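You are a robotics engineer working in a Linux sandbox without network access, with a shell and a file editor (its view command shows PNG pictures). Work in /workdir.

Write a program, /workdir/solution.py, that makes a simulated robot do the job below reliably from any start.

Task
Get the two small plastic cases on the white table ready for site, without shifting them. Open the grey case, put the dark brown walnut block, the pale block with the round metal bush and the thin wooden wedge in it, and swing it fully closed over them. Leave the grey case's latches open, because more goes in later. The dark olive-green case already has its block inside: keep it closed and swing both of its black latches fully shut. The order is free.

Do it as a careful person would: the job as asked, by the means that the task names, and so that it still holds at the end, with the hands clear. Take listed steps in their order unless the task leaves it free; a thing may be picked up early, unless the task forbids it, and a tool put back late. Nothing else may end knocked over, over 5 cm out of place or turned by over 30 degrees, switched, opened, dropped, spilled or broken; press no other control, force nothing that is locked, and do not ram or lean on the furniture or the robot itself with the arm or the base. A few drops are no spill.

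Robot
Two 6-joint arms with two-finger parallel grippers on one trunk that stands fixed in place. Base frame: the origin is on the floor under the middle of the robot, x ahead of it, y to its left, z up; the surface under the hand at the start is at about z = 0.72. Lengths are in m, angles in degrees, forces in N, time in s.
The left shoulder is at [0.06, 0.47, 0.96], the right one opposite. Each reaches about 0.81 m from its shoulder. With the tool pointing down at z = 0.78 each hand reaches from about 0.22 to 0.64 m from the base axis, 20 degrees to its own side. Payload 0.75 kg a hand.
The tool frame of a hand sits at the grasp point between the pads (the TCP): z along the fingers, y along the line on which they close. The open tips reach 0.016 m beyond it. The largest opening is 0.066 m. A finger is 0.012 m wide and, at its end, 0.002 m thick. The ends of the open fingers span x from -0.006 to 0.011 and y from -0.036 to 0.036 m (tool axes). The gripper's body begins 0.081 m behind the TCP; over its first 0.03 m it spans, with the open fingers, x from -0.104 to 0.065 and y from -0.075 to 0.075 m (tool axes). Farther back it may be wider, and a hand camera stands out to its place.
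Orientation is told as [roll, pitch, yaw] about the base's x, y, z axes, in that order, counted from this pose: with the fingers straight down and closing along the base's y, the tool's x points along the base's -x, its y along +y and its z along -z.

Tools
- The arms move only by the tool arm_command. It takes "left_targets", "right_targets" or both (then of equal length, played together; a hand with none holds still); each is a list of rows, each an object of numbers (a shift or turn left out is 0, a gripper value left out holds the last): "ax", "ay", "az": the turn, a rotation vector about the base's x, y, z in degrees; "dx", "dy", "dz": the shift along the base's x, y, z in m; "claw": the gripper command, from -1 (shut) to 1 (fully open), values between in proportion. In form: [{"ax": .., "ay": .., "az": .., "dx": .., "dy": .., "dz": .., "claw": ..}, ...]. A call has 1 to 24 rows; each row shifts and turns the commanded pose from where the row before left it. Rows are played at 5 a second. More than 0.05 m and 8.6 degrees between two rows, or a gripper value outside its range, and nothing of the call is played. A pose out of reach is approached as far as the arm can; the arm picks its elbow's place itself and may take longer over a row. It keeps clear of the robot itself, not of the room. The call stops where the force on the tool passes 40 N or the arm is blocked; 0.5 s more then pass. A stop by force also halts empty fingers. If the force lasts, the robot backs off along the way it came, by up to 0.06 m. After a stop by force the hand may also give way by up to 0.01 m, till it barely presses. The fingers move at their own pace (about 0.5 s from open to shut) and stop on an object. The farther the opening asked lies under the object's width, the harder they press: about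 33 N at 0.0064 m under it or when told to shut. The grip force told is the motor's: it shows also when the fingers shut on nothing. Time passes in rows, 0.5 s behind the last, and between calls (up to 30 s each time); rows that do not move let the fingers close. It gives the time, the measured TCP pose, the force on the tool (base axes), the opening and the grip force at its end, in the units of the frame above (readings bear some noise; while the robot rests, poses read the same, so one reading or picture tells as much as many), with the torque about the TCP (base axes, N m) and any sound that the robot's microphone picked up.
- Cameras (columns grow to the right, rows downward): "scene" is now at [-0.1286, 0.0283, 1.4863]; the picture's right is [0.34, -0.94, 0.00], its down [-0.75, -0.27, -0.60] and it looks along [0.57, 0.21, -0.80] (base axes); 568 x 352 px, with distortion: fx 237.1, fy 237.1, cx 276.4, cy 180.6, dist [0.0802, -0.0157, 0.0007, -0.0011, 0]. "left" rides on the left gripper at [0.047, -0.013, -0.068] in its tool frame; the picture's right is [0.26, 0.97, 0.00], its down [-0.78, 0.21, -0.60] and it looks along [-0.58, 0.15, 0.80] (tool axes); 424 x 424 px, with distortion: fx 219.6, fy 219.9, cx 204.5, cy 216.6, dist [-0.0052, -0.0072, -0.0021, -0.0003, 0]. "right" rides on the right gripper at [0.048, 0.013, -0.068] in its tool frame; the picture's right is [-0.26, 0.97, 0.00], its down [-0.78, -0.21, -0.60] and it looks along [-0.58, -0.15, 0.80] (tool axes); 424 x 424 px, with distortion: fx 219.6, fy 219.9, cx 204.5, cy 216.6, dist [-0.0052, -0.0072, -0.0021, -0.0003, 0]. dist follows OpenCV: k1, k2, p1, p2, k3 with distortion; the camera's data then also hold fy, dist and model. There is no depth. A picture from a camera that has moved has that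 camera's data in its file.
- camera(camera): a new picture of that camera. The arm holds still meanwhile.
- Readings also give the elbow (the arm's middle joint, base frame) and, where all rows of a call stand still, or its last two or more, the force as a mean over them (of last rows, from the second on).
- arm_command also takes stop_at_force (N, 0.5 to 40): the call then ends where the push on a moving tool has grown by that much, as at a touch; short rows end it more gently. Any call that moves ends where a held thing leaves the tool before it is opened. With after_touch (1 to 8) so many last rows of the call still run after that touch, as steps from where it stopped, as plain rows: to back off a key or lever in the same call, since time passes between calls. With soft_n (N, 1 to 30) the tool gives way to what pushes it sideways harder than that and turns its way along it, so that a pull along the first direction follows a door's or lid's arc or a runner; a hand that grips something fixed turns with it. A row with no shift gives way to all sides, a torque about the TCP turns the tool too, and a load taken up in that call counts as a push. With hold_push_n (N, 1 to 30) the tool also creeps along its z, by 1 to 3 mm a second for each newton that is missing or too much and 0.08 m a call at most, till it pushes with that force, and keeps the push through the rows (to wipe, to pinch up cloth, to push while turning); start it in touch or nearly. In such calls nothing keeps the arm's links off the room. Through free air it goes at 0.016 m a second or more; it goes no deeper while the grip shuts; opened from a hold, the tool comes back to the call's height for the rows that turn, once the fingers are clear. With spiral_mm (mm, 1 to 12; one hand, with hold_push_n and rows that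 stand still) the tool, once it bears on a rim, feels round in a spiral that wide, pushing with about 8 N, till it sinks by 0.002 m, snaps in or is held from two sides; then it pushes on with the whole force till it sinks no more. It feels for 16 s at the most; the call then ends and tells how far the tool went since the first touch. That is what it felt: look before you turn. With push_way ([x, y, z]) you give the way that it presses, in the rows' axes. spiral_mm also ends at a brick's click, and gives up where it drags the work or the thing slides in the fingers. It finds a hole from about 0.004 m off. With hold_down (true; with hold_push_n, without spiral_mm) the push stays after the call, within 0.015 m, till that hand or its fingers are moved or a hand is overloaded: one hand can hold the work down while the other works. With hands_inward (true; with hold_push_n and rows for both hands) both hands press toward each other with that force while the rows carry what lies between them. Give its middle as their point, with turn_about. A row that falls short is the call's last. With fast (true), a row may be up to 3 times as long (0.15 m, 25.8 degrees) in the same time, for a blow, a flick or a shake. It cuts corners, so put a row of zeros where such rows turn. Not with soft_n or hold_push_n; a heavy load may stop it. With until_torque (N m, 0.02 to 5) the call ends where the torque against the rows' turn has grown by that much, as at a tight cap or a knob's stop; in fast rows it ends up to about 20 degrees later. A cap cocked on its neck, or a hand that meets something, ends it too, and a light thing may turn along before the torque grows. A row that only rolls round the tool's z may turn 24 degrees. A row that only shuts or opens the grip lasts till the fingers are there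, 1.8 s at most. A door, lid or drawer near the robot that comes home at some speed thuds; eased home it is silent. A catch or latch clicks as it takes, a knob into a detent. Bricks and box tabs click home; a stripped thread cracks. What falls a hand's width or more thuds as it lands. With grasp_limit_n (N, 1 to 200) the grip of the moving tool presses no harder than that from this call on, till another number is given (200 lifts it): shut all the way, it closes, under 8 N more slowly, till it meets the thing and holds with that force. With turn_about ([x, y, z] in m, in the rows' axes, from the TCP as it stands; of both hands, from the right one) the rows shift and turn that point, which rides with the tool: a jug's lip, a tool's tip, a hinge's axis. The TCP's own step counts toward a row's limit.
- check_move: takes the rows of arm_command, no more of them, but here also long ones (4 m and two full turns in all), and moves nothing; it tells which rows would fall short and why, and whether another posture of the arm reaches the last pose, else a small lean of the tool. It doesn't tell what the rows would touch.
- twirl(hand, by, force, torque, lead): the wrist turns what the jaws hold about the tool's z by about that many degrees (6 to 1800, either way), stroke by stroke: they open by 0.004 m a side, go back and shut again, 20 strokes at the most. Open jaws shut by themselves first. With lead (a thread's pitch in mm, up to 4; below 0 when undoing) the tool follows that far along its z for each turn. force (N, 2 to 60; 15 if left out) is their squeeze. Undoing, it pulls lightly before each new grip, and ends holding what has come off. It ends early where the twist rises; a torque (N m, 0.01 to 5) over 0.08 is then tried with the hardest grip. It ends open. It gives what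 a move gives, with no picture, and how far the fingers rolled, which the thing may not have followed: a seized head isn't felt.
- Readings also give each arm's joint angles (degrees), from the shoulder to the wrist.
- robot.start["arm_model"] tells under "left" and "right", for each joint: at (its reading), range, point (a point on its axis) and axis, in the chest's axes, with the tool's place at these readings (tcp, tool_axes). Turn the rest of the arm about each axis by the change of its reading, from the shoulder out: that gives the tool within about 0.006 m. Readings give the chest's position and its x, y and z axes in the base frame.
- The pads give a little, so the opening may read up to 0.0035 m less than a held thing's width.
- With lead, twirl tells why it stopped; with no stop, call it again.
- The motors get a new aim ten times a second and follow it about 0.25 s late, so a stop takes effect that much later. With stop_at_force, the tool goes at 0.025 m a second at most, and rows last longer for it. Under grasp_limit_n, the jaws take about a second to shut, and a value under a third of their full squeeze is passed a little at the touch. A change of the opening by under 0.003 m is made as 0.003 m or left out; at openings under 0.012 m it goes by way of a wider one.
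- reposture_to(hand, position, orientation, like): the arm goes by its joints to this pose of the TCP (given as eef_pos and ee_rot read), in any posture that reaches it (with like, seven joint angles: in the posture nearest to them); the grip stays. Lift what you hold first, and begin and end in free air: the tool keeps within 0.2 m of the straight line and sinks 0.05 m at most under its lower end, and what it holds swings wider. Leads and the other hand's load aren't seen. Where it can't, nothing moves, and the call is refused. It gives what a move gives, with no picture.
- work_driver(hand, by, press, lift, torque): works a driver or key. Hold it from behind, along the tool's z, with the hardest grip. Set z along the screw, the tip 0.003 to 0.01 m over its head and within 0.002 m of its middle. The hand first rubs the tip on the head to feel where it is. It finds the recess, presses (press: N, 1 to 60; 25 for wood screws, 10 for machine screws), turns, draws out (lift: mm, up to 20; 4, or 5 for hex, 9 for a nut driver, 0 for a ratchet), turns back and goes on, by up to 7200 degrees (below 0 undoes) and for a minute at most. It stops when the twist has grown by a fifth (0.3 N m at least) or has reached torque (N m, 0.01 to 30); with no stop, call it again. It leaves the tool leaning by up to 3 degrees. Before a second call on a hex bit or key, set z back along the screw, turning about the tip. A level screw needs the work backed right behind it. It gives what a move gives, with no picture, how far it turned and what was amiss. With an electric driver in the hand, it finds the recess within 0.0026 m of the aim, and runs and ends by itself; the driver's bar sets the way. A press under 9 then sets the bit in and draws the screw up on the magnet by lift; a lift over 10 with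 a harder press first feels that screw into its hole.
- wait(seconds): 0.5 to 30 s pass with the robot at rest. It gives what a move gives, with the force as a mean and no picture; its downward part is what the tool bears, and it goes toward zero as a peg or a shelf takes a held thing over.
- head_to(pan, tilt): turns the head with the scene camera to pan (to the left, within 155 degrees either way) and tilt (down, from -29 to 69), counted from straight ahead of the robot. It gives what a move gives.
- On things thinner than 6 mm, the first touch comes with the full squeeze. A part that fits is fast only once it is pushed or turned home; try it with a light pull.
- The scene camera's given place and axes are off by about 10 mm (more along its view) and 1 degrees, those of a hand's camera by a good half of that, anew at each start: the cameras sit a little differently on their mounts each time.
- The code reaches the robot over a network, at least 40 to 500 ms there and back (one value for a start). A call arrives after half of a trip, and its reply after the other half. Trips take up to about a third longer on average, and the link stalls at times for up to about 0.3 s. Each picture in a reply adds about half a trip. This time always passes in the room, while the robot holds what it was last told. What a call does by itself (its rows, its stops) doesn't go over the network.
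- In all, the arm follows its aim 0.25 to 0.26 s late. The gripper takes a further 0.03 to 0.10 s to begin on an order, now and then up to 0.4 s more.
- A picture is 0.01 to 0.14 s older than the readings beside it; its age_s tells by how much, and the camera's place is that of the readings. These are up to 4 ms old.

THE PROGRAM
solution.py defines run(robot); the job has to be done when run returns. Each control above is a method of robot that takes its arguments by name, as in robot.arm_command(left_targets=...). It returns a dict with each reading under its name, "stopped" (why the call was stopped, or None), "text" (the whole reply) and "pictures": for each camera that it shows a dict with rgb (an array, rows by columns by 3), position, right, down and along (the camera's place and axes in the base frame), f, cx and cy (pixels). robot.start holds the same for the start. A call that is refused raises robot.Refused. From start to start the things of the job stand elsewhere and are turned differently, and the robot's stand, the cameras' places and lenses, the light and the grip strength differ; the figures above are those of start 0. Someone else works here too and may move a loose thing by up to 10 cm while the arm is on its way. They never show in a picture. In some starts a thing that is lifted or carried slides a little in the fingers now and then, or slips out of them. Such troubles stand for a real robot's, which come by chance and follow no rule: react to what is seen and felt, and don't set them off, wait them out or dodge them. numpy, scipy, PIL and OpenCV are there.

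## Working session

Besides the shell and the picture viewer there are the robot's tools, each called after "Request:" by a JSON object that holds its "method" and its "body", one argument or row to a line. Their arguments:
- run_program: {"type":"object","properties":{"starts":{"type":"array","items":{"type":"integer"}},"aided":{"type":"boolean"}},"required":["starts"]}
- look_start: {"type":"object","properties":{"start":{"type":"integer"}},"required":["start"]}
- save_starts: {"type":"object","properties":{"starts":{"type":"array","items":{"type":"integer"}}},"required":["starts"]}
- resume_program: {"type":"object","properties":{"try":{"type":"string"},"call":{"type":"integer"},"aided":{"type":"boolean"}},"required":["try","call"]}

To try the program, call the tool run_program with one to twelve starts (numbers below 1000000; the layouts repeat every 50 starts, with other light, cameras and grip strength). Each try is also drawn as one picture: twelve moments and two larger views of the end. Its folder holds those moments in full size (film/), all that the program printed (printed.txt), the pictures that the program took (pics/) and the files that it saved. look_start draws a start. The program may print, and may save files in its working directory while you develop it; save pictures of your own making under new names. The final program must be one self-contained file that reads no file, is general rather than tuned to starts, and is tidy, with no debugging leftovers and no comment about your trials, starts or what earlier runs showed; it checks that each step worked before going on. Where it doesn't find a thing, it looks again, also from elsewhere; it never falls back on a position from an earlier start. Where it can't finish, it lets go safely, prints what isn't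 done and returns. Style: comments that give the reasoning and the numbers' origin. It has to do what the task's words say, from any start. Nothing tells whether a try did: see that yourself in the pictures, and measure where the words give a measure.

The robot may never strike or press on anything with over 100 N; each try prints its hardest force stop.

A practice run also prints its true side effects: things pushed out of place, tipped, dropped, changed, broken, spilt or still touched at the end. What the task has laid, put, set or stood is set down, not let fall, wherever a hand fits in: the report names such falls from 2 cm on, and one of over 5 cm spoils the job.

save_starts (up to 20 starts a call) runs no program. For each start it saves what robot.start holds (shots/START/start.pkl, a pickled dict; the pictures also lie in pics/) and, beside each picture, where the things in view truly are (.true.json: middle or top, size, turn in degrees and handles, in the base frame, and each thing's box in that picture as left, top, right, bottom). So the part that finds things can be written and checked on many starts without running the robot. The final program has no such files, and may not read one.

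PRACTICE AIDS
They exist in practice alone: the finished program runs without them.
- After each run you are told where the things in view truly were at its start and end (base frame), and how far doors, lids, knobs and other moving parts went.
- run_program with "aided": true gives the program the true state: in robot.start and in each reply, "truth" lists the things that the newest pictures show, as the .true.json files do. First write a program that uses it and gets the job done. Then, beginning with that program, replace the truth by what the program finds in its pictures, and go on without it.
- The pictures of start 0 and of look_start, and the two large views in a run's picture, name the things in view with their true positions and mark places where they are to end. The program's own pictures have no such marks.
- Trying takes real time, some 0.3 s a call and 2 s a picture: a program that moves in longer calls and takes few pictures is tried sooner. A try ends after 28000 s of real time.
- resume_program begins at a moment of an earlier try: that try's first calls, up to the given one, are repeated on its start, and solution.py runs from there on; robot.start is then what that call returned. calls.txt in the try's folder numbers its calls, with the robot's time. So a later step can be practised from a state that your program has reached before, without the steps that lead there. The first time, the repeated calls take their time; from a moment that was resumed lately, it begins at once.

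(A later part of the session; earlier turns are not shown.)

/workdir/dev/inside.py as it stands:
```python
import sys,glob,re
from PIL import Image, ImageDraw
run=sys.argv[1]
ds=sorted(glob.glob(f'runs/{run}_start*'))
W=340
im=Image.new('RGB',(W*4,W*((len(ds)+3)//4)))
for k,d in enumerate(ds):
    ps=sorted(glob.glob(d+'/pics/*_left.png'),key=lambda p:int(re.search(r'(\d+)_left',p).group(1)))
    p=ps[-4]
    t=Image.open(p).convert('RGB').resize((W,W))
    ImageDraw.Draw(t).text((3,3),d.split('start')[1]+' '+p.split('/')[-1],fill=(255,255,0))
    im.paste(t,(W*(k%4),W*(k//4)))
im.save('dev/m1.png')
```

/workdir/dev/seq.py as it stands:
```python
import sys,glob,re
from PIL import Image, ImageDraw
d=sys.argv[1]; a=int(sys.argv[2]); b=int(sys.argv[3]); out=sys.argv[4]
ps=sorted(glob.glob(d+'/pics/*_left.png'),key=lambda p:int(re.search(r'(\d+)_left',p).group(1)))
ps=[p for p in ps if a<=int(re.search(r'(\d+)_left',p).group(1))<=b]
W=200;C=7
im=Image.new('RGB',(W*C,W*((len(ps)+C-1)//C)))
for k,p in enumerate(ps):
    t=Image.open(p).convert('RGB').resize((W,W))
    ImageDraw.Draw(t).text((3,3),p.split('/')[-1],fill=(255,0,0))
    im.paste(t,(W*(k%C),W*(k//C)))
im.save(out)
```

Request:
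{"method": "run_program", "body": {
  "starts": [2043,2033,2002,2007,2013,2019,2024,2030,2036,2041,2045,2049]
}}

```text
start 2043: the program ran to its end; ended at 510 s after 279 calls; force stops 0; side effects: none; picture: runs/050_start2043/film.png
truly, at the start (base frame, m): rough walnut block middle [0.356, 0.349, 0.74], turned -49.0 degrees; bushed block middle [0.355, 0.2, 0.741], turned 90.0 degrees; left latch middle [0.424, -0.07, 0.804], turned to 70.0 degrees (shut 0.0, open 70.0); right latch middle [0.424, -0.21, 0.804], turned to 70.0 degrees (shut 0.0, open 70.0); oak wedge middle [0.359, 0.044, 0.729], turned 81.0 degrees; hinge jig case lid middle [0.598, -0.14, 0.854], turned to -0.0 degrees (shut 0.0, open 105.0); right latch middle [0.414, 0.083, 0.765], turned to 70.0 degrees (shut 0.0, open 70.0); brass bush middle [0.354, 0.2, 0.765], slid to 0.0 (shut 0.0, open 0.016); left latch middle [0.413, 0.224, 0.765], turned to 70.0 degrees (shut 0.0, open 70.0); hinge jig case middle [0.579, -0.14, 0.776], turned -90.0 degrees; shop rag middle [0.518, 0.101, 0.721], its own corners [[0.664, -0.01, 0.721], [0.622, 0.245, 0.721], [0.382, 0.21, 0.721], [0.423, -0.045, 0.721]], 100% lying open; pull jig case lid middle [0.587, 0.155, 0.815], turned to -0.0 degrees (shut 0.0, open 105.0)
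truly, at the end (base frame, m): left latch middle [0.451, -0.07, 0.825], turned to 0.1 degrees (shut 0.0, open 70.0); right latch middle [0.451, -0.211, 0.824], turned to 0.0 degrees (shut 0.0, open 70.0); nut driver middle [0.385, 0.529, 0.853], turned 90.0 degrees; left latch middle [0.413, 0.223, 0.765], turned to 70.0 degrees (shut 0.0, open 70.0); right latch middle [0.414, 0.082, 0.765], turned to 70.0 degrees (shut 0.0, open 70.0); hinge jig case lid middle [0.598, -0.14, 0.854], turned to -0.0 degrees (shut 0.0, open 105.0); tool tote middle [0.448, 0.662, 0.888], turned 90.0 degrees; pull jig case lid middle [0.587, 0.155, 0.815], turned to -0.0 degrees (shut 0.0, open 105.0); screwdriver middle [0.502, 0.663, 0.74], turned 90.0 degrees; pull jig case middle [0.568, 0.154, 0.757], turned -89.0 degrees; hinge jig case middle [0.58, -0.14, 0.776], turned -90.0 degrees
truly, parts that move: left latch turns from 0 (shut) to 70 (open) degrees: 70 at the start, 0.1 to 70 on the way, 0.1 at the end; right latch turns from 0 (shut) to 70 (open) degrees: 70 at the start, 0 to 70 on the way, 0 at the end; hinge jig case lid turns from 0 (shut) to 105 (open) degrees: -0 at the start, -0 to -0 on the way, -0 at the end; right latch turns from 0 (shut) to 70 (open) degrees: 70 at the start, 70 to 70 on the way, 70 at the end; brass bush slides from 0 (shut) to 16 (open) mm: 0 at the start, 0 to 0 on the way, 0 at the end; left latch turns from 0 (shut) to 70 (open) degrees: 70 at the start, 70 to 70 on the way, 70 at the end; pull jig case lid turns from 0 (shut) to 105 (open) degrees: -0 at the start, -0 to 81.5 on the way, -0 at the end; right latch turns from 0 (shut) to 70 (open) degrees: 0.1 at the start, 0.1 to 0.1 on the way, 0.1 at the end
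A step failed: the walnut block could not be set down in the case.
Done.

start 2033: the program ran to its end; ended at 347 s after 208 calls; force stops 0; side effects: none; picture: runs/050_start2033/film.png
truly, at the start (base frame, m): rough walnut block middle [0.36, 0.358, 0.74], turned 77.0 degrees; bushed block middle [0.356, 0.185, 0.741], turned -83.0 degrees; left latch middle [0.424, -0.07, 0.804], turned to 70.0 degrees (shut 0.0, open 70.0); right latch middle [0.424, -0.211, 0.804], turned to 70.0 degrees (shut 0.0, open 70.0); oak wedge middle [0.35, 0.04, 0.729], turned 90.0 degrees; brass bush middle [0.355, 0.185, 0.765], slid to 0.0 (shut 0.0, open 0.016); right latch middle [0.415, 0.083, 0.765], turned to 70.0 degrees (shut 0.0, open 70.0); left latch middle [0.414, 0.224, 0.765], turned to 70.0 degrees (shut 0.0, open 70.0); hinge jig case lid middle [0.598, -0.14, 0.854], turned to -0.0 degrees (shut 0.0, open 105.0); pull jig case lid middle [0.587, 0.155, 0.815], turned to -0.0 degrees (shut 0.0, open 105.0); shop rag middle [0.518, 0.101, 0.721], its own corners [[0.664, -0.01, 0.721], [0.622, 0.245, 0.721], [0.382, 0.21, 0.721], [0.423, -0.046, 0.721]], 100% lying open; pull jig case middle [0.569, 0.155, 0.757], turned -90.0 degrees; hinge jig case middle [0.579, -0.14, 0.776], turned -90.0 degrees; nut driver middle [0.385, 0.529, 0.853], turned 90.0 degrees
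truly, at the end (base frame, m): left latch middle [0.451, -0.07, 0.825], turned to 0.1 degrees (shut 0.0, open 70.0); right latch middle [0.451, -0.211, 0.824], turned to 0.0 degrees (shut 0.0, open 70.0); nut driver middle [0.385, 0.529, 0.853], turned 90.0 degrees; left latch middle [0.41, 0.223, 0.765], turned to 70.0 degrees (shut 0.0, open 70.0); hinge jig case lid middle [0.598, -0.14, 0.854], turned to -0.0 degrees (shut 0.0, open 105.0); right latch middle [0.411, 0.083, 0.765], turned to 70.0 degrees (shut 0.0, open 70.0); tool tote middle [0.449, 0.661, 0.888], turned 90.0 degrees; pull jig case lid middle [0.584, 0.155, 0.815], turned to -0.0 degrees (shut 0.0, open 105.0); screwdriver middle [0.503, 0.662, 0.74], turned 90.0 degrees; hinge jig case middle [0.579, -0.14, 0.776], turned -90.0 degrees; pull jig case middle [0.565, 0.155, 0.757], turned -89.0 degrees
truly, parts that move: left latch turns from 0 (shut) to 70 (open) degrees: 70 at the start, 0.1 to 70 on the way, 0.1 at the end; right latch turns from 0 (shut) to 70 (open) degrees: 70 at the start, 0 to 70 on the way, 0 at the end; brass bush slides from 0 (shut) to 16 (open) mm: 0 at the start, 0 to 0 on the way, 0 at the end; right latch turns from 0 (shut) to 70 (open) degrees: 70 at the start, 70 to 70 on the way, 70 at the end; left latch turns from 0 (shut) to 70 (open) degrees: 70 at the start, 70 to 70 on the way, 70 at the end; hinge jig case lid turns from 0 (shut) to 105 (open) degrees: -0 at the start, -0 to -0 on the way, -0 at the end; pull jig case lid turns from 0 (shut) to 105 (open) degrees: -0 at the start, -0 to 82.5 on the way, -0 at the end; right latch turns from 0 (shut) to 70 (open) degrees: 70 at the start, 70 to 70 on the way, 70 at the end
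Done.

start 2002: the program ran to its end; ended at 412 s after 210 calls; force stops 0; side effects: none; picture: runs/050_start2002/film.png
truly, at the start (base frame, m): rough walnut block middle [0.478, 0.398, 0.74], turned 163.0 degrees; bushed block middle [0.364, 0.227, 0.741], turned -95.0 degrees; left latch middle [0.424, -0.02, 0.804], turned to 70.0 degrees (shut 0.0, open 70.0); right latch middle [0.424, -0.161, 0.804], turned to 70.0 degrees (shut 0.0, open 70.0); oak wedge middle [0.356, 0.062, 0.729], turned -103.0 degrees; right latch middle [0.415, 0.133, 0.765], turned to 70.0 degrees (shut 0.0, open 70.0); brass bush middle [0.363, 0.227, 0.766], slid to 0.0 (shut 0.0, open 0.016); left latch middle [0.414, 0.274, 0.765], turned to 69.7 degrees (shut 0.0, open 70.0); hinge jig case lid middle [0.598, -0.09, 0.854], turned to -0.0 degrees (shut 0.0, open 105.0); pull jig case lid middle [0.588, 0.205, 0.815], turned to -0.0 degrees (shut 0.0, open 105.0); shop rag middle [0.518, 0.151, 0.721], its own corners [[0.664, 0.04, 0.721], [0.622, 0.295, 0.721], [0.382, 0.26, 0.721], [0.423, 0.004, 0.721]], 100% lying open; pull jig case middle [0.569, 0.205, 0.757], turned -90.0 degrees; hinge jig case middle [0.579, -0.09, 0.776], turned -90.0 degrees
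truly, at the end (base frame, m): left latch middle [0.451, -0.02, 0.825], turned to 0.1 degrees (shut 0.0, open 70.0); right latch middle [0.451, -0.161, 0.824], turned to 0.0 degrees (shut 0.0, open 70.0); nut driver middle [0.385, 0.579, 0.853], turned 90.0 degrees; left latch middle [0.411, 0.275, 0.765], turned to 70.0 degrees (shut 0.0, open 70.0); right latch middle [0.411, 0.134, 0.765], turned to 70.0 degrees (shut 0.0, open 70.0); pull jig case lid middle [0.584, 0.205, 0.815], turned to -0.0 degrees (shut 0.0, open 105.0); hinge jig case lid middle [0.598, -0.09, 0.854], turned to -0.0 degrees (shut 0.0, open 105.0); pull jig case middle [0.566, 0.205, 0.757], turned -90.0 degrees; shop rag middle [0.518, 0.151, 0.721], its own corners [[0.663, 0.04, 0.721], [0.622, 0.295, 0.721], [0.382, 0.26, 0.721], [0.423, 0.004, 0.721]], 100% lying open; tool tote middle [0.449, 0.711, 0.888], turned 90.0 degrees
truly, parts that move: left latch turns from 0 (shut) to 70 (open) degrees: 70 at the start, 0.1 to 70 on the way, 0.1 at the end; right latch turns from 0 (shut) to 70 (open) degrees: 70 at the start, 0 to 70 on the way, 0 at the end; right latch turns from 0 (shut) to 70 (open) degrees: 70 at the start, 70 to 70 on the way, 70 at the end; brass bush slides from 0 (shut) to 16 (open) mm: 0 at the start, 0 to 0 on the way, 0 at the end; left latch turns from 0 (shut) to 70 (open) degrees: 69.7 at the start, 69.7 to 69.7 on the way, 69.7 at the end; hinge jig case lid turns from 0 (shut) to 105 (open) degrees: -0 at the start, -0 to -0 on the way, -0 at the end; pull jig case lid turns from 0 (shut) to 105 (open) degrees: -0 at the start, -0 to 81.8 on the way, -0 at the end; right latch turns from 0 (shut) to 70 (open) degrees: 70 at the start, 70 to 70 on the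 way, 70 at the end
Done.

start 2007: the program ran to its end; ended at 406 s after 200 calls; force stops 0; side effects: none; picture: runs/050_start2007/film.png
truly, at the start (base frame, m): rough walnut block middle [0.486, 0.345, 0.74], turned -95.0 degrees; bushed block middle [0.353, 0.266, 0.74], turned 3.0 degrees; left latch middle [0.424, -0.07, 0.804], turned to 70.0 degrees (shut 0.0, open 70.0); right latch middle [0.424, -0.211, 0.804], turned to 70.0 degrees (shut 0.0, open 70.0); oak wedge middle [0.35, 0.04, 0.729], turned 90.0 degrees; right latch middle [0.414, 0.083, 0.765], turned to 70.0 degrees (shut 0.0, open 70.0); hinge jig case lid middle [0.598, -0.14, 0.854], turned to -0.0 degrees (shut 0.0, open 105.0); brass bush middle [0.353, 0.266, 0.765], slid to 0.0 (shut 0.0, open 0.016); left latch middle [0.413, 0.224, 0.765], turned to 70.0 degrees (shut 0.0, open 70.0); hinge jig case middle [0.579, -0.14, 0.776], turned -90.0 degrees; pull jig case lid middle [0.587, 0.155, 0.815], turned to -0.0 degrees (shut 0.0, open 105.0); shop rag middle [0.518, 0.101, 0.721], its own corners [[0.664, -0.01, 0.721], [0.622, 0.245, 0.721], [0.382, 0.21, 0.721], [0.423, -0.046, 0.721]], 100% lying open; pull jig case middle [0.569, 0.155, 0.757], turned -90.0 degrees
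truly, at the end (base frame, m): left latch middle [0.451, -0.07, 0.825], turned to 0.1 degrees (shut 0.0, open 70.0); right latch middle [0.451, -0.211, 0.824], turned to 0.0 degrees (shut 0.0, open 70.0); nut driver middle [0.385, 0.529, 0.853], turned 90.0 degrees; left latch middle [0.412, 0.223, 0.765], turned to 70.0 degrees (shut 0.0, open 70.0); right latch middle [0.413, 0.083, 0.765], turned to 70.0 degrees (shut 0.0, open 70.0); hinge jig case lid middle [0.598, -0.14, 0.854], turned to -0.0 degrees (shut 0.0, open 105.0); tool tote middle [0.449, 0.661, 0.888], turned 90.0 degrees; pull jig case lid middle [0.586, 0.154, 0.815], turned to -0.0 degrees (shut 0.0, open 105.0); screwdriver middle [0.503, 0.662, 0.74], turned 90.0 degrees; hinge jig case middle [0.579, -0.14, 0.776], turned -90.0 degrees; pull jig case middle [0.568, 0.154, 0.757], turned -90.0 degrees
truly, parts that move: left latch turns from 0 (shut) to 70 (open) degrees: 70 at the start, 0.1 to 70 on the way, 0.1 at the end; right latch turns from 0 (shut) to 70 (open) degrees: 70 at the start, 0 to 70 on the way, 0 at the end; right latch turns from 0 (shut) to 70 (open) degrees: 70 at the start, 70 to 70 on the way, 70 at the end; hinge jig case lid turns from 0 (shut) to 105 (open) degrees: -0 at the start, -0 to -0 on the way, -0 at the end; brass bush slides from 0 (shut) to 16 (open) mm: 0 at the start, 0 to 0 on the way, 0 at the end; left latch turns from 0 (shut) to 70 (open) degrees: 70 at the start, 70 to 70 on the way, 70 at the end; pull jig case lid turns from 0 (shut) to 105 (open) degrees: -0 at the start, -0 to 81.5 on the way, -0 at the end; right latch turns from 0 (shut) to 70 (open) degrees: 70 at the start, 70 to 70 on the way, 70 at the end
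Done.

start 2013: the program ran to its end; ended at 354 s after 210 calls; force stops 0; side effects: none; picture: runs/050_start2013/film.png
truly, at the start (base frame, m): rough walnut block middle [0.417, 0.441, 0.74], turned -94.0 degrees; bushed block middle [0.305, 0.3, 0.741], turned 90.0 degrees; left latch middle [0.374, 0.03, 0.804], turned to 70.0 degrees (shut 0.0, open 70.0); right latch middle [0.374, -0.111, 0.804], turned to 70.0 degrees (shut 0.0, open 70.0); oak wedge middle [0.295, 0.024, 0.729], turned 172.0 degrees; hinge jig case lid middle [0.548, -0.04, 0.854], turned to -0.0 degrees (shut 0.0, open 105.0); pull jig case lid middle [0.537, 0.255, 0.815], turned to -0.0 degrees (shut 0.0, open 105.0); left latch middle [0.364, 0.324, 0.765], turned to 70.0 degrees (shut 0.0, open 70.0); brass bush middle [0.304, 0.3, 0.765], slid to 0.0 (shut 0.0, open 0.016); hinge jig case middle [0.529, -0.04, 0.776], turned -90.0 degrees; right latch middle [0.365, 0.183, 0.765], turned to 70.0 degrees (shut 0.0, open 70.0); pull jig case middle [0.519, 0.255, 0.757], turned -90.0 degrees; nut driver middle [0.335, 0.629, 0.853], turned 90.0 degrees; shop rag middle [0.468, 0.201, 0.721], its own corners [[0.614, 0.09, 0.721], [0.572, 0.345, 0.721], [0.332, 0.31, 0.721], [0.373, 0.054, 0.721]], 100% lying open; battery pack middle [0.712, 0.31, 0.758], turned 90.0 degrees; plywood strip middle [0.583, 0.643, 0.765], turned 95.0 degrees
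truly, at the end (base frame, m): left latch middle [0.401, 0.03, 0.825], turned to 0.1 degrees (shut 0.0, open 70.0); right latch middle [0.401, -0.111, 0.824], turned to 0.0 degrees (shut 0.0, open 70.0); left latch middle [0.364, 0.324, 0.765], turned to 70.0 degrees (shut 0.0, open 70.0); nut driver middle [0.335, 0.629, 0.853], turned 90.0 degrees; right latch middle [0.364, 0.183, 0.765], turned to 70.0 degrees (shut 0.0, open 70.0); pull jig case lid middle [0.538, 0.253, 0.815], turned to -0.0 degrees (shut 0.0, open 105.0); pull jig case middle [0.519, 0.253, 0.757], turned -90.0 degrees; shop rag middle [0.468, 0.201, 0.721], its own corners [[0.614, 0.09, 0.721], [0.572, 0.345, 0.721], [0.333, 0.31, 0.721], [0.373, 0.054, 0.721]], 100% lying open; hinge jig case lid middle [0.548, -0.04, 0.854], turned to -0.0 degrees (shut 0.0, open 105.0)
truly, parts that move: left latch turns from 0 (shut) to 70 (open) degrees: 70 at the start, 0.1 to 70 on the way, 0.1 at the end; right latch turns from 0 (shut) to 70 (open) degrees: 70 at the start, 0 to 70 on the way, 0 at the end; hinge jig case lid turns from 0 (shut) to 105 (open) degrees: -0 at the start, -0 to -0 on the way, -0 at the end; pull jig case lid turns from 0 (shut) to 105 (open) degrees: -0 at the start, -0 to 81.6 on the way, -0 at the end; left latch turns from 0 (shut) to 70 (open) degrees: 70 at the start, 70 to 70 on the way, 70 at the end; brass bush slides from 0 (shut) to 16 (open) mm: 0 at the start, 0 to 0 on the way, 0 at the end; right latch turns from 0 (shut) to 70 (open) degrees: 70 at the start, 70 to 70 on the way, 70 at the end; right latch turns from 0 (shut) to 70 (open) degrees: 70 at the start, 70 to 70 on the way, 70 at the end
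Done.

start 2019: the program ran to its end; ended at 464 s after 255 calls; force stops 0; side effects: none; picture: runs/050_start2019/film.png
truly, at the start (base frame, m): rough walnut block middle [0.363, 0.443, 0.74], turned 7.0 degrees; bushed block middle [0.305, 0.3, 0.741], turned 90.0 degrees; left latch middle [0.374, 0.03, 0.804], turned to 70.0 degrees (shut 0.0, open 70.0); right latch middle [0.374, -0.111, 0.804], turned to 70.0 degrees (shut 0.0, open 70.0); oak wedge middle [0.308, 0.131, 0.729], turned -98.0 degrees; hinge jig case lid middle [0.548, -0.04, 0.854], turned to -0.0 degrees (shut 0.0, open 105.0); pull jig case lid middle [0.537, 0.255, 0.815], turned to -0.0 degrees (shut 0.0, open 105.0); hinge jig case middle [0.529, -0.04, 0.776], turned -90.0 degrees; left latch middle [0.364, 0.324, 0.765], turned to 70.0 degrees (shut 0.0, open 70.0); brass bush middle [0.304, 0.3, 0.765], slid to 0.0 (shut 0.0, open 0.016); right latch middle [0.365, 0.183, 0.765], turned to 70.0 degrees (shut 0.0, open 70.0); pull jig case middle [0.519, 0.255, 0.757], turned -90.0 degrees; shop rag middle [0.468, 0.201, 0.721], its own corners [[0.614, 0.09, 0.721], [0.572, 0.345, 0.721], [0.332, 0.31, 0.721], [0.373, 0.054, 0.721]], 100% lying open; nut driver middle [0.335, 0.629, 0.853], turned 90.0 degrees; battery pack middle [0.712, 0.31, 0.758], turned 90.0 degrees
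truly, at the end (base frame, m): left latch middle [0.401, 0.03, 0.825], turned to 0.1 degrees (shut 0.0, open 70.0); right latch middle [0.401, -0.111, 0.824], turned to 0.0 degrees (shut 0.0, open 70.0); left latch middle [0.363, 0.323, 0.765], turned to 70.0 degrees (shut 0.0, open 70.0); nut driver middle [0.335, 0.629, 0.853], turned 90.0 degrees; right latch middle [0.365, 0.182, 0.765], turned to 70.0 degrees (shut 0.0, open 70.0); pull jig case lid middle [0.537, 0.254, 0.815], turned to -0.0 degrees (shut 0.0, open 105.0); pull jig case middle [0.519, 0.254, 0.757], turned -90.0 degrees; shop rag middle [0.468, 0.201, 0.721], its own corners [[0.614, 0.09, 0.721], [0.572, 0.345, 0.721], [0.332, 0.31, 0.721], [0.373, 0.054, 0.721]], 100% lying open; hinge jig case lid middle [0.548, -0.04, 0.854], turned to -0.0 degrees (shut 0.0, open 105.0)
truly, parts that move: left latch turns from 0 (shut) to 70 (open) degrees: 70 at the start, 0.1 to 70 on the way, 0.1 at the end; right latch turns from 0 (shut) to 70 (open) degrees: 70 at the start, 0 to 70 on the way, 0 at the end; hinge jig case lid turns from 0 (shut) to 105 (open) degrees: -0 at the start, -0 to -0 on the way, -0 at the end; pull jig case lid turns from 0 (shut) to 105 (open) degrees: -0 at the start, -0 to 81.4 on the way, -0 at the end; left latch turns from 0 (shut) to 70 (open) degrees: 70 at the start, 70 to 70 on the way, 70 at the end; brass bush slides from 0 (shut) to 16 (open) mm: 0 at the start, 0 to 0 on the way, 0 at the end; right latch turns from 0 (shut) to 70 (open) degrees: 70 at the start, 70 to 70 on the way, 70 at the end; right latch turns from 0 (shut) to 70 (open) degrees: 70 at the start, 70 to 70 on the way, 70 at the end
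A step failed: the left arm was stopped: stopped in row 8 (left hand): the held thing left the tool; the commanded pose is now the measured one.
Done.

start 2024: the program ran to its end; ended at 398 s after 219 calls; force stops 0; side effects: none; picture: runs/050_start2024/film.png
truly, at the start (base frame, m): rough walnut block middle [0.352, 0.399, 0.74], turned 123.0 degrees; bushed block middle [0.305, 0.25, 0.741], turned 90.0 degrees; left latch middle [0.374, -0.02, 0.804], turned to 70.0 degrees (shut 0.0, open 70.0); right latch middle [0.374, -0.161, 0.804], turned to 70.0 degrees (shut 0.0, open 70.0); oak wedge middle [0.3, 0.09, 0.729], turned 90.0 degrees; hinge jig case lid middle [0.548, -0.09, 0.854], turned to -0.0 degrees (shut 0.0, open 105.0); right latch middle [0.365, 0.133, 0.765], turned to 70.0 degrees (shut 0.0, open 70.0); brass bush middle [0.304, 0.25, 0.765], slid to 0.0 (shut 0.0, open 0.016); left latch middle [0.364, 0.274, 0.765], turned to 70.0 degrees (shut 0.0, open 70.0); pull jig case lid middle [0.537, 0.205, 0.815], turned to -0.0 degrees (shut 0.0, open 105.0); hinge jig case middle [0.529, -0.09, 0.776], turned -90.0 degrees; shop rag middle [0.468, 0.151, 0.721], its own corners [[0.614, 0.04, 0.721], [0.572, 0.295, 0.721], [0.332, 0.26, 0.721], [0.373, 0.004, 0.721]], 100% lying open; pull jig case middle [0.519, 0.205, 0.757], turned -90.0 degrees
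truly, at the end (base frame, m): left latch middle [0.399, -0.02, 0.825], turned to 0.0 degrees (shut 0.0, open 70.0); right latch middle [0.399, -0.16, 0.824], turned to 0.0 degrees (shut 0.0, open 70.0); nut driver middle [0.335, 0.579, 0.853], turned 90.0 degrees; left latch middle [0.363, 0.276, 0.765], turned to 70.0 degrees (shut 0.0, open 70.0); right latch middle [0.363, 0.135, 0.765], turned to 70.0 degrees (shut 0.0, open 70.0); pull jig case lid middle [0.536, 0.205, 0.815], turned to -0.0 degrees (shut 0.0, open 105.0); hinge jig case lid middle [0.546, -0.09, 0.854], turned to -0.0 degrees (shut 0.0, open 105.0); pull jig case middle [0.518, 0.205, 0.757], turned -90.0 degrees; shop rag middle [0.468, 0.151, 0.721], its own corners [[0.614, 0.04, 0.721], [0.572, 0.295, 0.721], [0.332, 0.26, 0.721], [0.373, 0.004, 0.721]], 100% lying open; tool tote middle [0.399, 0.711, 0.888], turned 90.0 degrees; hinge jig case middle [0.528, -0.09, 0.776], turned -90.0 degrees; screwdriver middle [0.421, 0.712, 0.74], turned 90.0 degrees
truly, parts that move: left latch turns from 0 (shut) to 70 (open) degrees: 70 at the start, 12.3 to 70 on the way, 12.3 at the end; right latch turns from 0 (shut) to 70 (open) degrees: 70 at the start, 0 to 70 on the way, 0 at the end; hinge jig case lid turns from 0 (shut) to 105 (open) degrees: -0 at the start, -0 to -0 on the way, -0 at the end; right latch turns from 0 (shut) to 70 (open) degrees: 70 at the start, 70 to 70 on the way, 70 at the end; brass bush slides from 0 (shut) to 16 (open) mm: 0 at the start, 0 to 0 on the way, 0 at the end; left latch turns from 0 (shut) to 70 (open) degrees: 70 at the start, 70 to 70 on the way, 70 at the end; pull jig case lid turns from 0 (shut) to 105 (open) degrees: -0 at the start, -0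 to 81.3 on the way, -0 at the end; left latch turns from 0 (shut) to 70 (open) degrees: -0 at the start, -0 to -0 on the way, 0 at the end
Done.

start 2030: the program ran to its end; ended at 344 s after 199 calls; force stops 0; side effects: none; picture: runs/050_start2030/film.png
truly, at the start (base frame, m): rough walnut block middle [0.424, 0.409, 0.74], turned 53.0 degrees; bushed block middle [0.301, 0.286, 0.74], turned -95.0 degrees; left latch middle [0.374, -0.02, 0.804], turned to 70.0 degrees (shut 0.0, open 70.0); right latch middle [0.374, -0.161, 0.804], turned to 70.0 degrees (shut 0.0, open 70.0); oak wedge middle [0.3, 0.09, 0.729], turned 90.0 degrees; pull jig case lid middle [0.537, 0.205, 0.815], turned to -0.0 degrees (shut 0.0, open 105.0); left latch middle [0.363, 0.274, 0.765], turned to 70.0 degrees (shut 0.0, open 70.0); brass bush middle [0.301, 0.286, 0.765], slid to 0.0 (shut 0.0, open 0.016); right latch middle [0.364, 0.133, 0.765], turned to 70.0 degrees (shut 0.0, open 70.0); pull jig case middle [0.519, 0.205, 0.757], turned -90.0 degrees; shop rag middle [0.468, 0.151, 0.721], its own corners [[0.614, 0.04, 0.721], [0.572, 0.295, 0.721], [0.332, 0.26, 0.721], [0.373, 0.004, 0.721]], 100% lying open; hinge jig case lid middle [0.548, -0.09, 0.854], turned to -0.0 degrees (shut 0.0, open 105.0); nut driver middle [0.335, 0.579, 0.853], turned 90.0 degrees; hinge jig case middle [0.529, -0.09, 0.776], turned -90.0 degrees; battery pack middle [0.712, 0.26, 0.758], turned 90.0 degrees
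truly, at the end (base frame, m): left latch middle [0.401, -0.02, 0.825], turned to 0.1 degrees (shut 0.0, open 70.0); right latch middle [0.401, -0.161, 0.824], turned to 0.0 degrees (shut 0.0, open 70.0); nut driver middle [0.335, 0.579, 0.853], turned 90.0 degrees; left latch middle [0.364, 0.274, 0.765], turned to 70.0 degrees (shut 0.0, open 70.0); pull jig case lid middle [0.537, 0.204, 0.815], turned to -0.0 degrees (shut 0.0, open 105.0); right latch middle [0.364, 0.133, 0.765], turned to 70.0 degrees (shut 0.0, open 70.0); hinge jig case lid middle [0.548, -0.09, 0.854], turned to -0.0 degrees (shut 0.0, open 105.0); pull jig case middle [0.519, 0.204, 0.757], turned -90.0 degrees; shop rag middle [0.468, 0.151, 0.721], its own corners [[0.614, 0.04, 0.721], [0.572, 0.295, 0.721], [0.332, 0.26, 0.721], [0.373, 0.004, 0.721]], 100% lying open; tool tote middle [0.399, 0.711, 0.888], turned 90.0 degrees; hinge jig case middle [0.529, -0.09, 0.776], turned -90.0 degrees; screwdriver middle [0.453, 0.712, 0.74], turned 90.0 degrees; plywood strip middle [0.583, 0.593, 0.765], turned 95.0 degrees
truly, parts that move: left latch turns from 0 (shut) to 70 (open) degrees: 70 at the start, 0.1 to 70 on the way, 0.1 at the end; right latch turns from 0 (shut) to 70 (open) degrees: 70 at the start, 0 to 70 on the way, 0 at the end; pull jig case lid turns from 0 (shut) to 105 (open) degrees: -0 at the start, -0 to 82.2 on the way, -0 at the end; left latch turns from 0 (shut) to 70 (open) degrees: 70 at the start, 70 to 70 on the way, 70 at the end; brass bush slides from 0 (shut) to 16 (open) mm: 0 at the start, 0 to 0 on the way, 0 at the end; right latch turns from 0 (shut) to 70 (open) degrees: 70 at the start, 70 to 70 on the way, 70 at the end; hinge jig case lid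 turns from 0 (shut) to 105 (open) degrees: -0 at the start, -0 to -0 on the way, -0 at the end; right latch turns from 0 (shut) to 70 (open) degrees: 70 at the start, 70 to 70 on the way, 70 at the end
Done.

start 2036: the program ran to its end; ended at 397 s after 200 calls; force stops 0; side effects: none; picture: runs/050_start2036/film.png
truly, at the start (base frame, m): rough walnut block middle [0.305, 0.425, 0.74], turned 3.0 degrees; bushed block middle [0.305, 0.3, 0.741], turned 90.0 degrees; left latch middle [0.374, 0.03, 0.804], turned to 70.0 degrees (shut 0.0, open 70.0); right latch middle [0.374, -0.111, 0.804], turned to 70.0 degrees (shut 0.0, open 70.0); oak wedge middle [0.3, 0.14, 0.729], turned 90.0 degrees; hinge jig case lid middle [0.548, -0.04, 0.854], turned to -0.0 degrees (shut 0.0, open 105.0); hinge jig case middle [0.529, -0.04, 0.776], turned -90.0 degrees; right latch middle [0.365, 0.183, 0.765], turned to 70.0 degrees (shut 0.0, open 70.0); pull jig case lid middle [0.537, 0.255, 0.815], turned to -0.0 degrees (shut 0.0, open 105.0); brass bush middle [0.304, 0.3, 0.765], slid to 0.0 (shut 0.0, open 0.016); left latch middle [0.364, 0.324, 0.765], turned to 70.0 degrees (shut 0.0, open 70.0); shop rag middle [0.468, 0.201, 0.721], its own corners [[0.614, 0.09, 0.721], [0.572, 0.345, 0.721], [0.332, 0.31, 0.721], [0.373, 0.054, 0.721]], 100% lying open; pull jig case middle [0.519, 0.255, 0.757], turned -90.0 degrees; nut driver middle [0.335, 0.629, 0.853], turned 90.0 degrees
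truly, at the end (base frame, m): left latch middle [0.401, 0.03, 0.825], turned to 0.1 degrees (shut 0.0, open 70.0); right latch middle [0.401, -0.111, 0.824], turned to 0.0 degrees (shut 0.0, open 70.0); left latch middle [0.364, 0.325, 0.765], turned to 70.0 degrees (shut 0.0, open 70.0); nut driver middle [0.335, 0.629, 0.853], turned 90.0 degrees; right latch middle [0.363, 0.185, 0.765], turned to 70.0 degrees (shut 0.0, open 70.0); pull jig case lid middle [0.537, 0.254, 0.815], turned to -0.0 degrees (shut 0.0, open 105.0); pull jig case middle [0.519, 0.255, 0.757], turned -90.0 degrees; shop rag middle [0.468, 0.201, 0.721], its own corners [[0.614, 0.09, 0.721], [0.572, 0.345, 0.721], [0.332, 0.31, 0.721], [0.373, 0.054, 0.721]], 100% lying open; hinge jig case lid middle [0.548, -0.04, 0.854], turned to -0.0 degrees (shut 0.0, open 105.0)
truly, parts that move: left latch turns from 0 (shut) to 70 (open) degrees: 70 at the start, 0.1 to 70 on the way, 0.1 at the end; right latch turns from 0 (shut) to 70 (open) degrees: 70 at the start, 0 to 70 on the way, 0 at the end; hinge jig case lid turns from 0 (shut) to 105 (open) degrees: -0 at the start, -0 to -0 on the way, -0 at the end; right latch turns from 0 (shut) to 70 (open) degrees: 70 at the start, 70 to 70 on the way, 70 at the end; pull jig case lid turns from 0 (shut) to 105 (open) degrees: -0 at the start, -0 to 82.3 on the way, -0 at the end; brass bush slides from 0 (shut) to 16 (open) mm: 0 at the start, 0 to 0 on the way, 0 at the end; left latch turns from 0 (shut) to 70 (open) degrees: 70 at the start, 70 to 70 on the way, 70 at the end; right latch turns from 0 (shut) to 70 (open) degrees: 70 at the start, 70 to 70 on the way, 70 at the end
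Done.

start 2041: the program ran to its end; ended at 479 s after 260 calls; force stops 0; side effects: none; picture: runs/050_start2041/film.png
truly, at the start (base frame, m): rough walnut block middle [0.339, 0.457, 0.74], turned 170.0 degrees; bushed block middle [0.306, 0.292, 0.741], turned 104.0 degrees; left latch middle [0.374, 0.03, 0.804], turned to 70.0 degrees (shut 0.0, open 70.0); right latch middle [0.374, -0.111, 0.804], turned to 70.0 degrees (shut 0.0, open 70.0); oak wedge middle [0.299, 0.176, 0.729], turned -102.0 degrees; hinge jig case lid middle [0.548, -0.04, 0.854], turned to -0.0 degrees (shut 0.0, open 105.0); hinge jig case middle [0.529, -0.04, 0.776], turned -90.0 degrees; brass bush middle [0.305, 0.292, 0.765], slid to 0.0 (shut 0.0, open 0.016); right latch middle [0.365, 0.183, 0.765], turned to 70.0 degrees (shut 0.0, open 70.0); left latch middle [0.364, 0.324, 0.765], turned to 70.0 degrees (shut 0.0, open 70.0); pull jig case lid middle [0.537, 0.255, 0.815], turned to -0.0 degrees (shut 0.0, open 105.0); shop rag middle [0.468, 0.201, 0.721], its own corners [[0.613, 0.09, 0.721], [0.572, 0.345, 0.721], [0.332, 0.31, 0.721], [0.373, 0.054, 0.721]], 100% lying open; pull jig case middle [0.519, 0.255, 0.757], turned -90.0 degrees; nut driver middle [0.335, 0.629, 0.853], turned 90.0 degrees
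truly, at the end (base frame, m): left latch middle [0.401, 0.03, 0.825], turned to 0.1 degrees (shut 0.0, open 70.0); right latch middle [0.401, -0.111, 0.824], turned to 0.0 degrees (shut 0.0, open 70.0); left latch middle [0.363, 0.324, 0.765], turned to 70.0 degrees (shut 0.0, open 70.0); nut driver middle [0.335, 0.629, 0.853], turned 90.0 degrees; right latch middle [0.363, 0.184, 0.765], turned to 70.0 degrees (shut 0.0, open 70.0); pull jig case lid middle [0.537, 0.255, 0.815], turned to -0.0 degrees (shut 0.0, open 105.0); pull jig case middle [0.518, 0.255, 0.757], turned -90.0 degrees; shop rag middle [0.468, 0.201, 0.721], its own corners [[0.613, 0.09, 0.721], [0.572, 0.345, 0.721], [0.332, 0.31, 0.721], [0.373, 0.054, 0.721]], 100% lying open; hinge jig case lid middle [0.548, -0.04, 0.854], turned to -0.0 degrees (shut 0.0, open 105.0)
truly, parts that move: left latch turns from 0 (shut) to 70 (open) degrees: 70 at the start, 0.1 to 70 on the way, 0.1 at the end; right latch turns from 0 (shut) to 70 (open) degrees: 70 at the start, 0 to 70 on the way, 0 at the end; hinge jig case lid turns from 0 (shut) to 105 (open) degrees: -0 at the start, -0 to -0 on the way, -0 at the end; brass bush slides from 0 (shut) to 16 (open) mm: 0 at the start, 0 to 0 on the way, 0 at the end; right latch turns from 0 (shut) to 70 (open) degrees: 70 at the start, 70 to 70 on the way, 70 at the end; left latch turns from 0 (shut) to 70 (open) degrees: 70 at the start, 70 to 70 on the way, 70 at the end; pull jig case lid turns from 0 (shut) to 105 (open) degrees: -0 at the start, -0 to 81.8 on the way, -0 at the end; right latch turns from 0 (shut) to 70 (open) degrees: 70 at the start, 70 to 70 on the way, 70 at the end
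A step failed: the left arm was stopped: stopped in row 6 (left hand): the held thing left the tool; the commanded pose is now the measured one.
Done.

start 2045: the program ran to its end; ended at 522 s after 261 calls; force stops 0; side effects: none; picture: runs/050_start2045/film.png
truly, at the start (base frame, m): rough walnut block middle [0.434, 0.397, 0.74], turned 33.0 degrees; bushed block middle [0.313, 0.231, 0.741], turned 89.0 degrees; left latch middle [0.374, -0.02, 0.804], turned to 70.0 degrees (shut 0.0, open 70.0); right latch middle [0.374, -0.16, 0.804], turned to 70.0 degrees (shut 0.0, open 70.0); oak wedge middle [0.3, 0.09, 0.729], turned 90.0 degrees; hinge jig case lid middle [0.548, -0.09, 0.854], turned to -0.0 degrees (shut 0.0, open 105.0); right latch middle [0.365, 0.133, 0.765], turned to 70.0 degrees (shut 0.0, open 70.0); brass bush middle [0.312, 0.231, 0.766], slid to 0.0 (shut 0.0, open 0.016); left latch middle [0.364, 0.274, 0.765], turned to 69.7 degrees (shut 0.0, open 70.0); pull jig case lid middle [0.537, 0.205, 0.815], turned to -0.0 degrees (shut 0.0, open 105.0); hinge jig case middle [0.529, -0.09, 0.776], turned -90.0 degrees; shop rag middle [0.468, 0.151, 0.721], its own corners [[0.613, 0.04, 0.721], [0.572, 0.295, 0.721], [0.332, 0.26, 0.721], [0.373, 0.005, 0.721]], 100% lying open; pull jig case middle [0.519, 0.205, 0.757], turned -90.0 degrees
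truly, at the end (base frame, m): left latch middle [0.401, -0.02, 0.825], turned to 0.1 degrees (shut 0.0, open 70.0); right latch middle [0.401, -0.161, 0.824], turned to 0.0 degrees (shut 0.0, open 70.0); nut driver middle [0.335, 0.579, 0.853], turned 90.0 degrees; left latch middle [0.363, 0.275, 0.767], turned to 66.5 degrees (shut 0.0, open 70.0); right latch middle [0.362, 0.134, 0.765], turned to 70.0 degrees (shut 0.0, open 70.0); pull jig case lid middle [0.536, 0.205, 0.815], turned to -0.0 degrees (shut 0.0, open 105.0); hinge jig case lid middle [0.548, -0.09, 0.854], turned to -0.0 degrees (shut 0.0, open 105.0); pull jig case middle [0.517, 0.205, 0.757], turned -90.0 degrees; shop rag middle [0.468, 0.151, 0.721], its own corners [[0.613, 0.04, 0.721], [0.572, 0.295, 0.721], [0.333, 0.26, 0.721], [0.373, 0.004, 0.721]], 100% lying open; tool tote middle [0.398, 0.712, 0.888], turned 90.0 degrees; hinge jig case middle [0.529, -0.09, 0.776], turned -90.0 degrees
truly, parts that move: left latch turns from 0 (shut) to 70 (open) degrees: 70 at the start, 0.1 to 70 on the way, 0.1 at the end; right latch turns from 0 (shut) to 70 (open) degrees: 70 at the start, 0 to 70 on the way, 0 at the end; hinge jig case lid turns from 0 (shut) to 105 (open) degrees: -0 at the start, -0 to -0 on the way, -0 at the end; right latch turns from 0 (shut) to 70 (open) degrees: 70 at the start, 70 to 70 on the way, 70 at the end; brass bush slides from 0 (shut) to 16 (open) mm: 0 at the start, 0 to 0 on the way, 0 at the end; left latch turns from 0 (shut) to 70 (open) degrees: 69.7 at the start, 69.7 to 69.7 on the way, 69.7 at the end; pull jig case lid turns from 0 (shut) to 105 (open) degrees: -0 at the start, -0 to 81.5 on the way, -0 at the end; right latch turns from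 0 (shut) to 70 (open) degrees: 16.5 at the start, 16.5 to 16.5 on the way, 16.5 at the end
A step failed: the left arm was stopped: stopped in row 5 (left hand): the held thing left the tool; the commanded pose is now the measured one.
Done.

start 2049: the program ran to its end; ended at 410 s after 227 calls; force stops 0; side effects: none; picture: runs/050_start2049/film.png
truly, at the start (base frame, m): rough walnut block middle [0.41, 0.408, 0.74], turned -57.0 degrees; bushed block middle [0.305, 0.25, 0.741], turned 90.0 degrees; left latch middle [0.374, -0.02, 0.804], turned to 70.0 degrees (shut 0.0, open 70.0); right latch middle [0.374, -0.161, 0.804], turned to 70.0 degrees (shut 0.0, open 70.0); oak wedge middle [0.3, 0.09, 0.729], turned 90.0 degrees; right latch middle [0.365, 0.133, 0.765], turned to 70.0 degrees (shut 0.0, open 70.0); hinge jig case lid middle [0.548, -0.09, 0.854], turned to -0.0 degrees (shut 0.0, open 105.0); brass bush middle [0.304, 0.25, 0.765], slid to 0.0 (shut 0.0, open 0.016); left latch middle [0.364, 0.274, 0.765], turned to 70.0 degrees (shut 0.0, open 70.0); pull jig case lid middle [0.537, 0.205, 0.815], turned to -0.0 degrees (shut 0.0, open 105.0); hinge jig case middle [0.529, -0.09, 0.776], turned -90.0 degrees; shop rag middle [0.468, 0.151, 0.721], its own corners [[0.614, 0.04, 0.721], [0.572, 0.295, 0.721], [0.332, 0.26, 0.721], [0.373, 0.004, 0.721]], 100% lying open; pull jig case middle [0.519, 0.205, 0.757], turned -90.0 degrees; nut driver middle [0.335, 0.579, 0.853], turned 90.0 degrees
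truly, at the end (base frame, m): left latch middle [0.401, -0.02, 0.825], turned to 0.1 degrees (shut 0.0, open 70.0); right latch middle [0.401, -0.161, 0.824], turned to 0.0 degrees (shut 0.0, open 70.0); nut driver middle [0.335, 0.579, 0.853], turned 90.0 degrees; left latch middle [0.364, 0.276, 0.765], turned to 70.0 degrees (shut 0.0, open 70.0); right latch middle [0.363, 0.136, 0.765], turned to 70.0 degrees (shut 0.0, open 70.0); pull jig case lid middle [0.537, 0.206, 0.815], turned to -0.0 degrees (shut 0.0, open 105.0); hinge jig case lid middle [0.548, -0.09, 0.854], turned to -0.0 degrees (shut 0.0, open 105.0); pull jig case middle [0.518, 0.206, 0.757], turned -90.0 degrees; shop rag middle [0.468, 0.151, 0.721], its own corners [[0.614, 0.04, 0.721], [0.572, 0.295, 0.721], [0.332, 0.26, 0.721], [0.373, 0.004, 0.721]], 100% lying open; tool tote middle [0.399, 0.711, 0.888], turned 90.0 degrees; hinge jig case middle [0.529, -0.09, 0.776], turned -90.0 degrees; plywood strip middle [0.583, 0.593, 0.765], turned 95.0 degrees
truly, parts that move: left latch turns from 0 (shut) to 70 (open) degrees: 70 at the start, 0.1 to 70 on the way, 0.1 at the end; right latch turns from 0 (shut) to 70 (open) degrees: 70 at the start, 0 to 70 on the way, 0 at the end; right latch turns from 0 (shut) to 70 (open) degrees: 70 at the start, 70 to 70 on the way, 70 at the end; hinge jig case lid turns from 0 (shut) to 105 (open) degrees: -0 at the start, -0 to -0 on the way, -0 at the end; brass bush slides from 0 (shut) to 16 (open) mm: 0 at the start, 0 to 0 on the way, 0 at the end; left latch turns from 0 (shut) to 70 (open) degrees: 70 at the start, 70 to 70 on the way, 70 at the end; pull jig case lid turns from 0 (shut) to 105 (open) degrees: -0 at the start, -0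 to 81.1 on the way, -0 at the end; right latch turns from 0 (shut) to 70 (open) degrees: 70 at the start, 70 to 70 on the way, 70 at the end
Done.
```

```bash
cd /workdir && python3 dev/inside.py 050 && python3 dev/seq.py runs/050_start2043 170 999 dev/m2.png && python3 dev/seq.py runs/050_start2045 110 999 dev/m3.png
```

```text
(no output)
```

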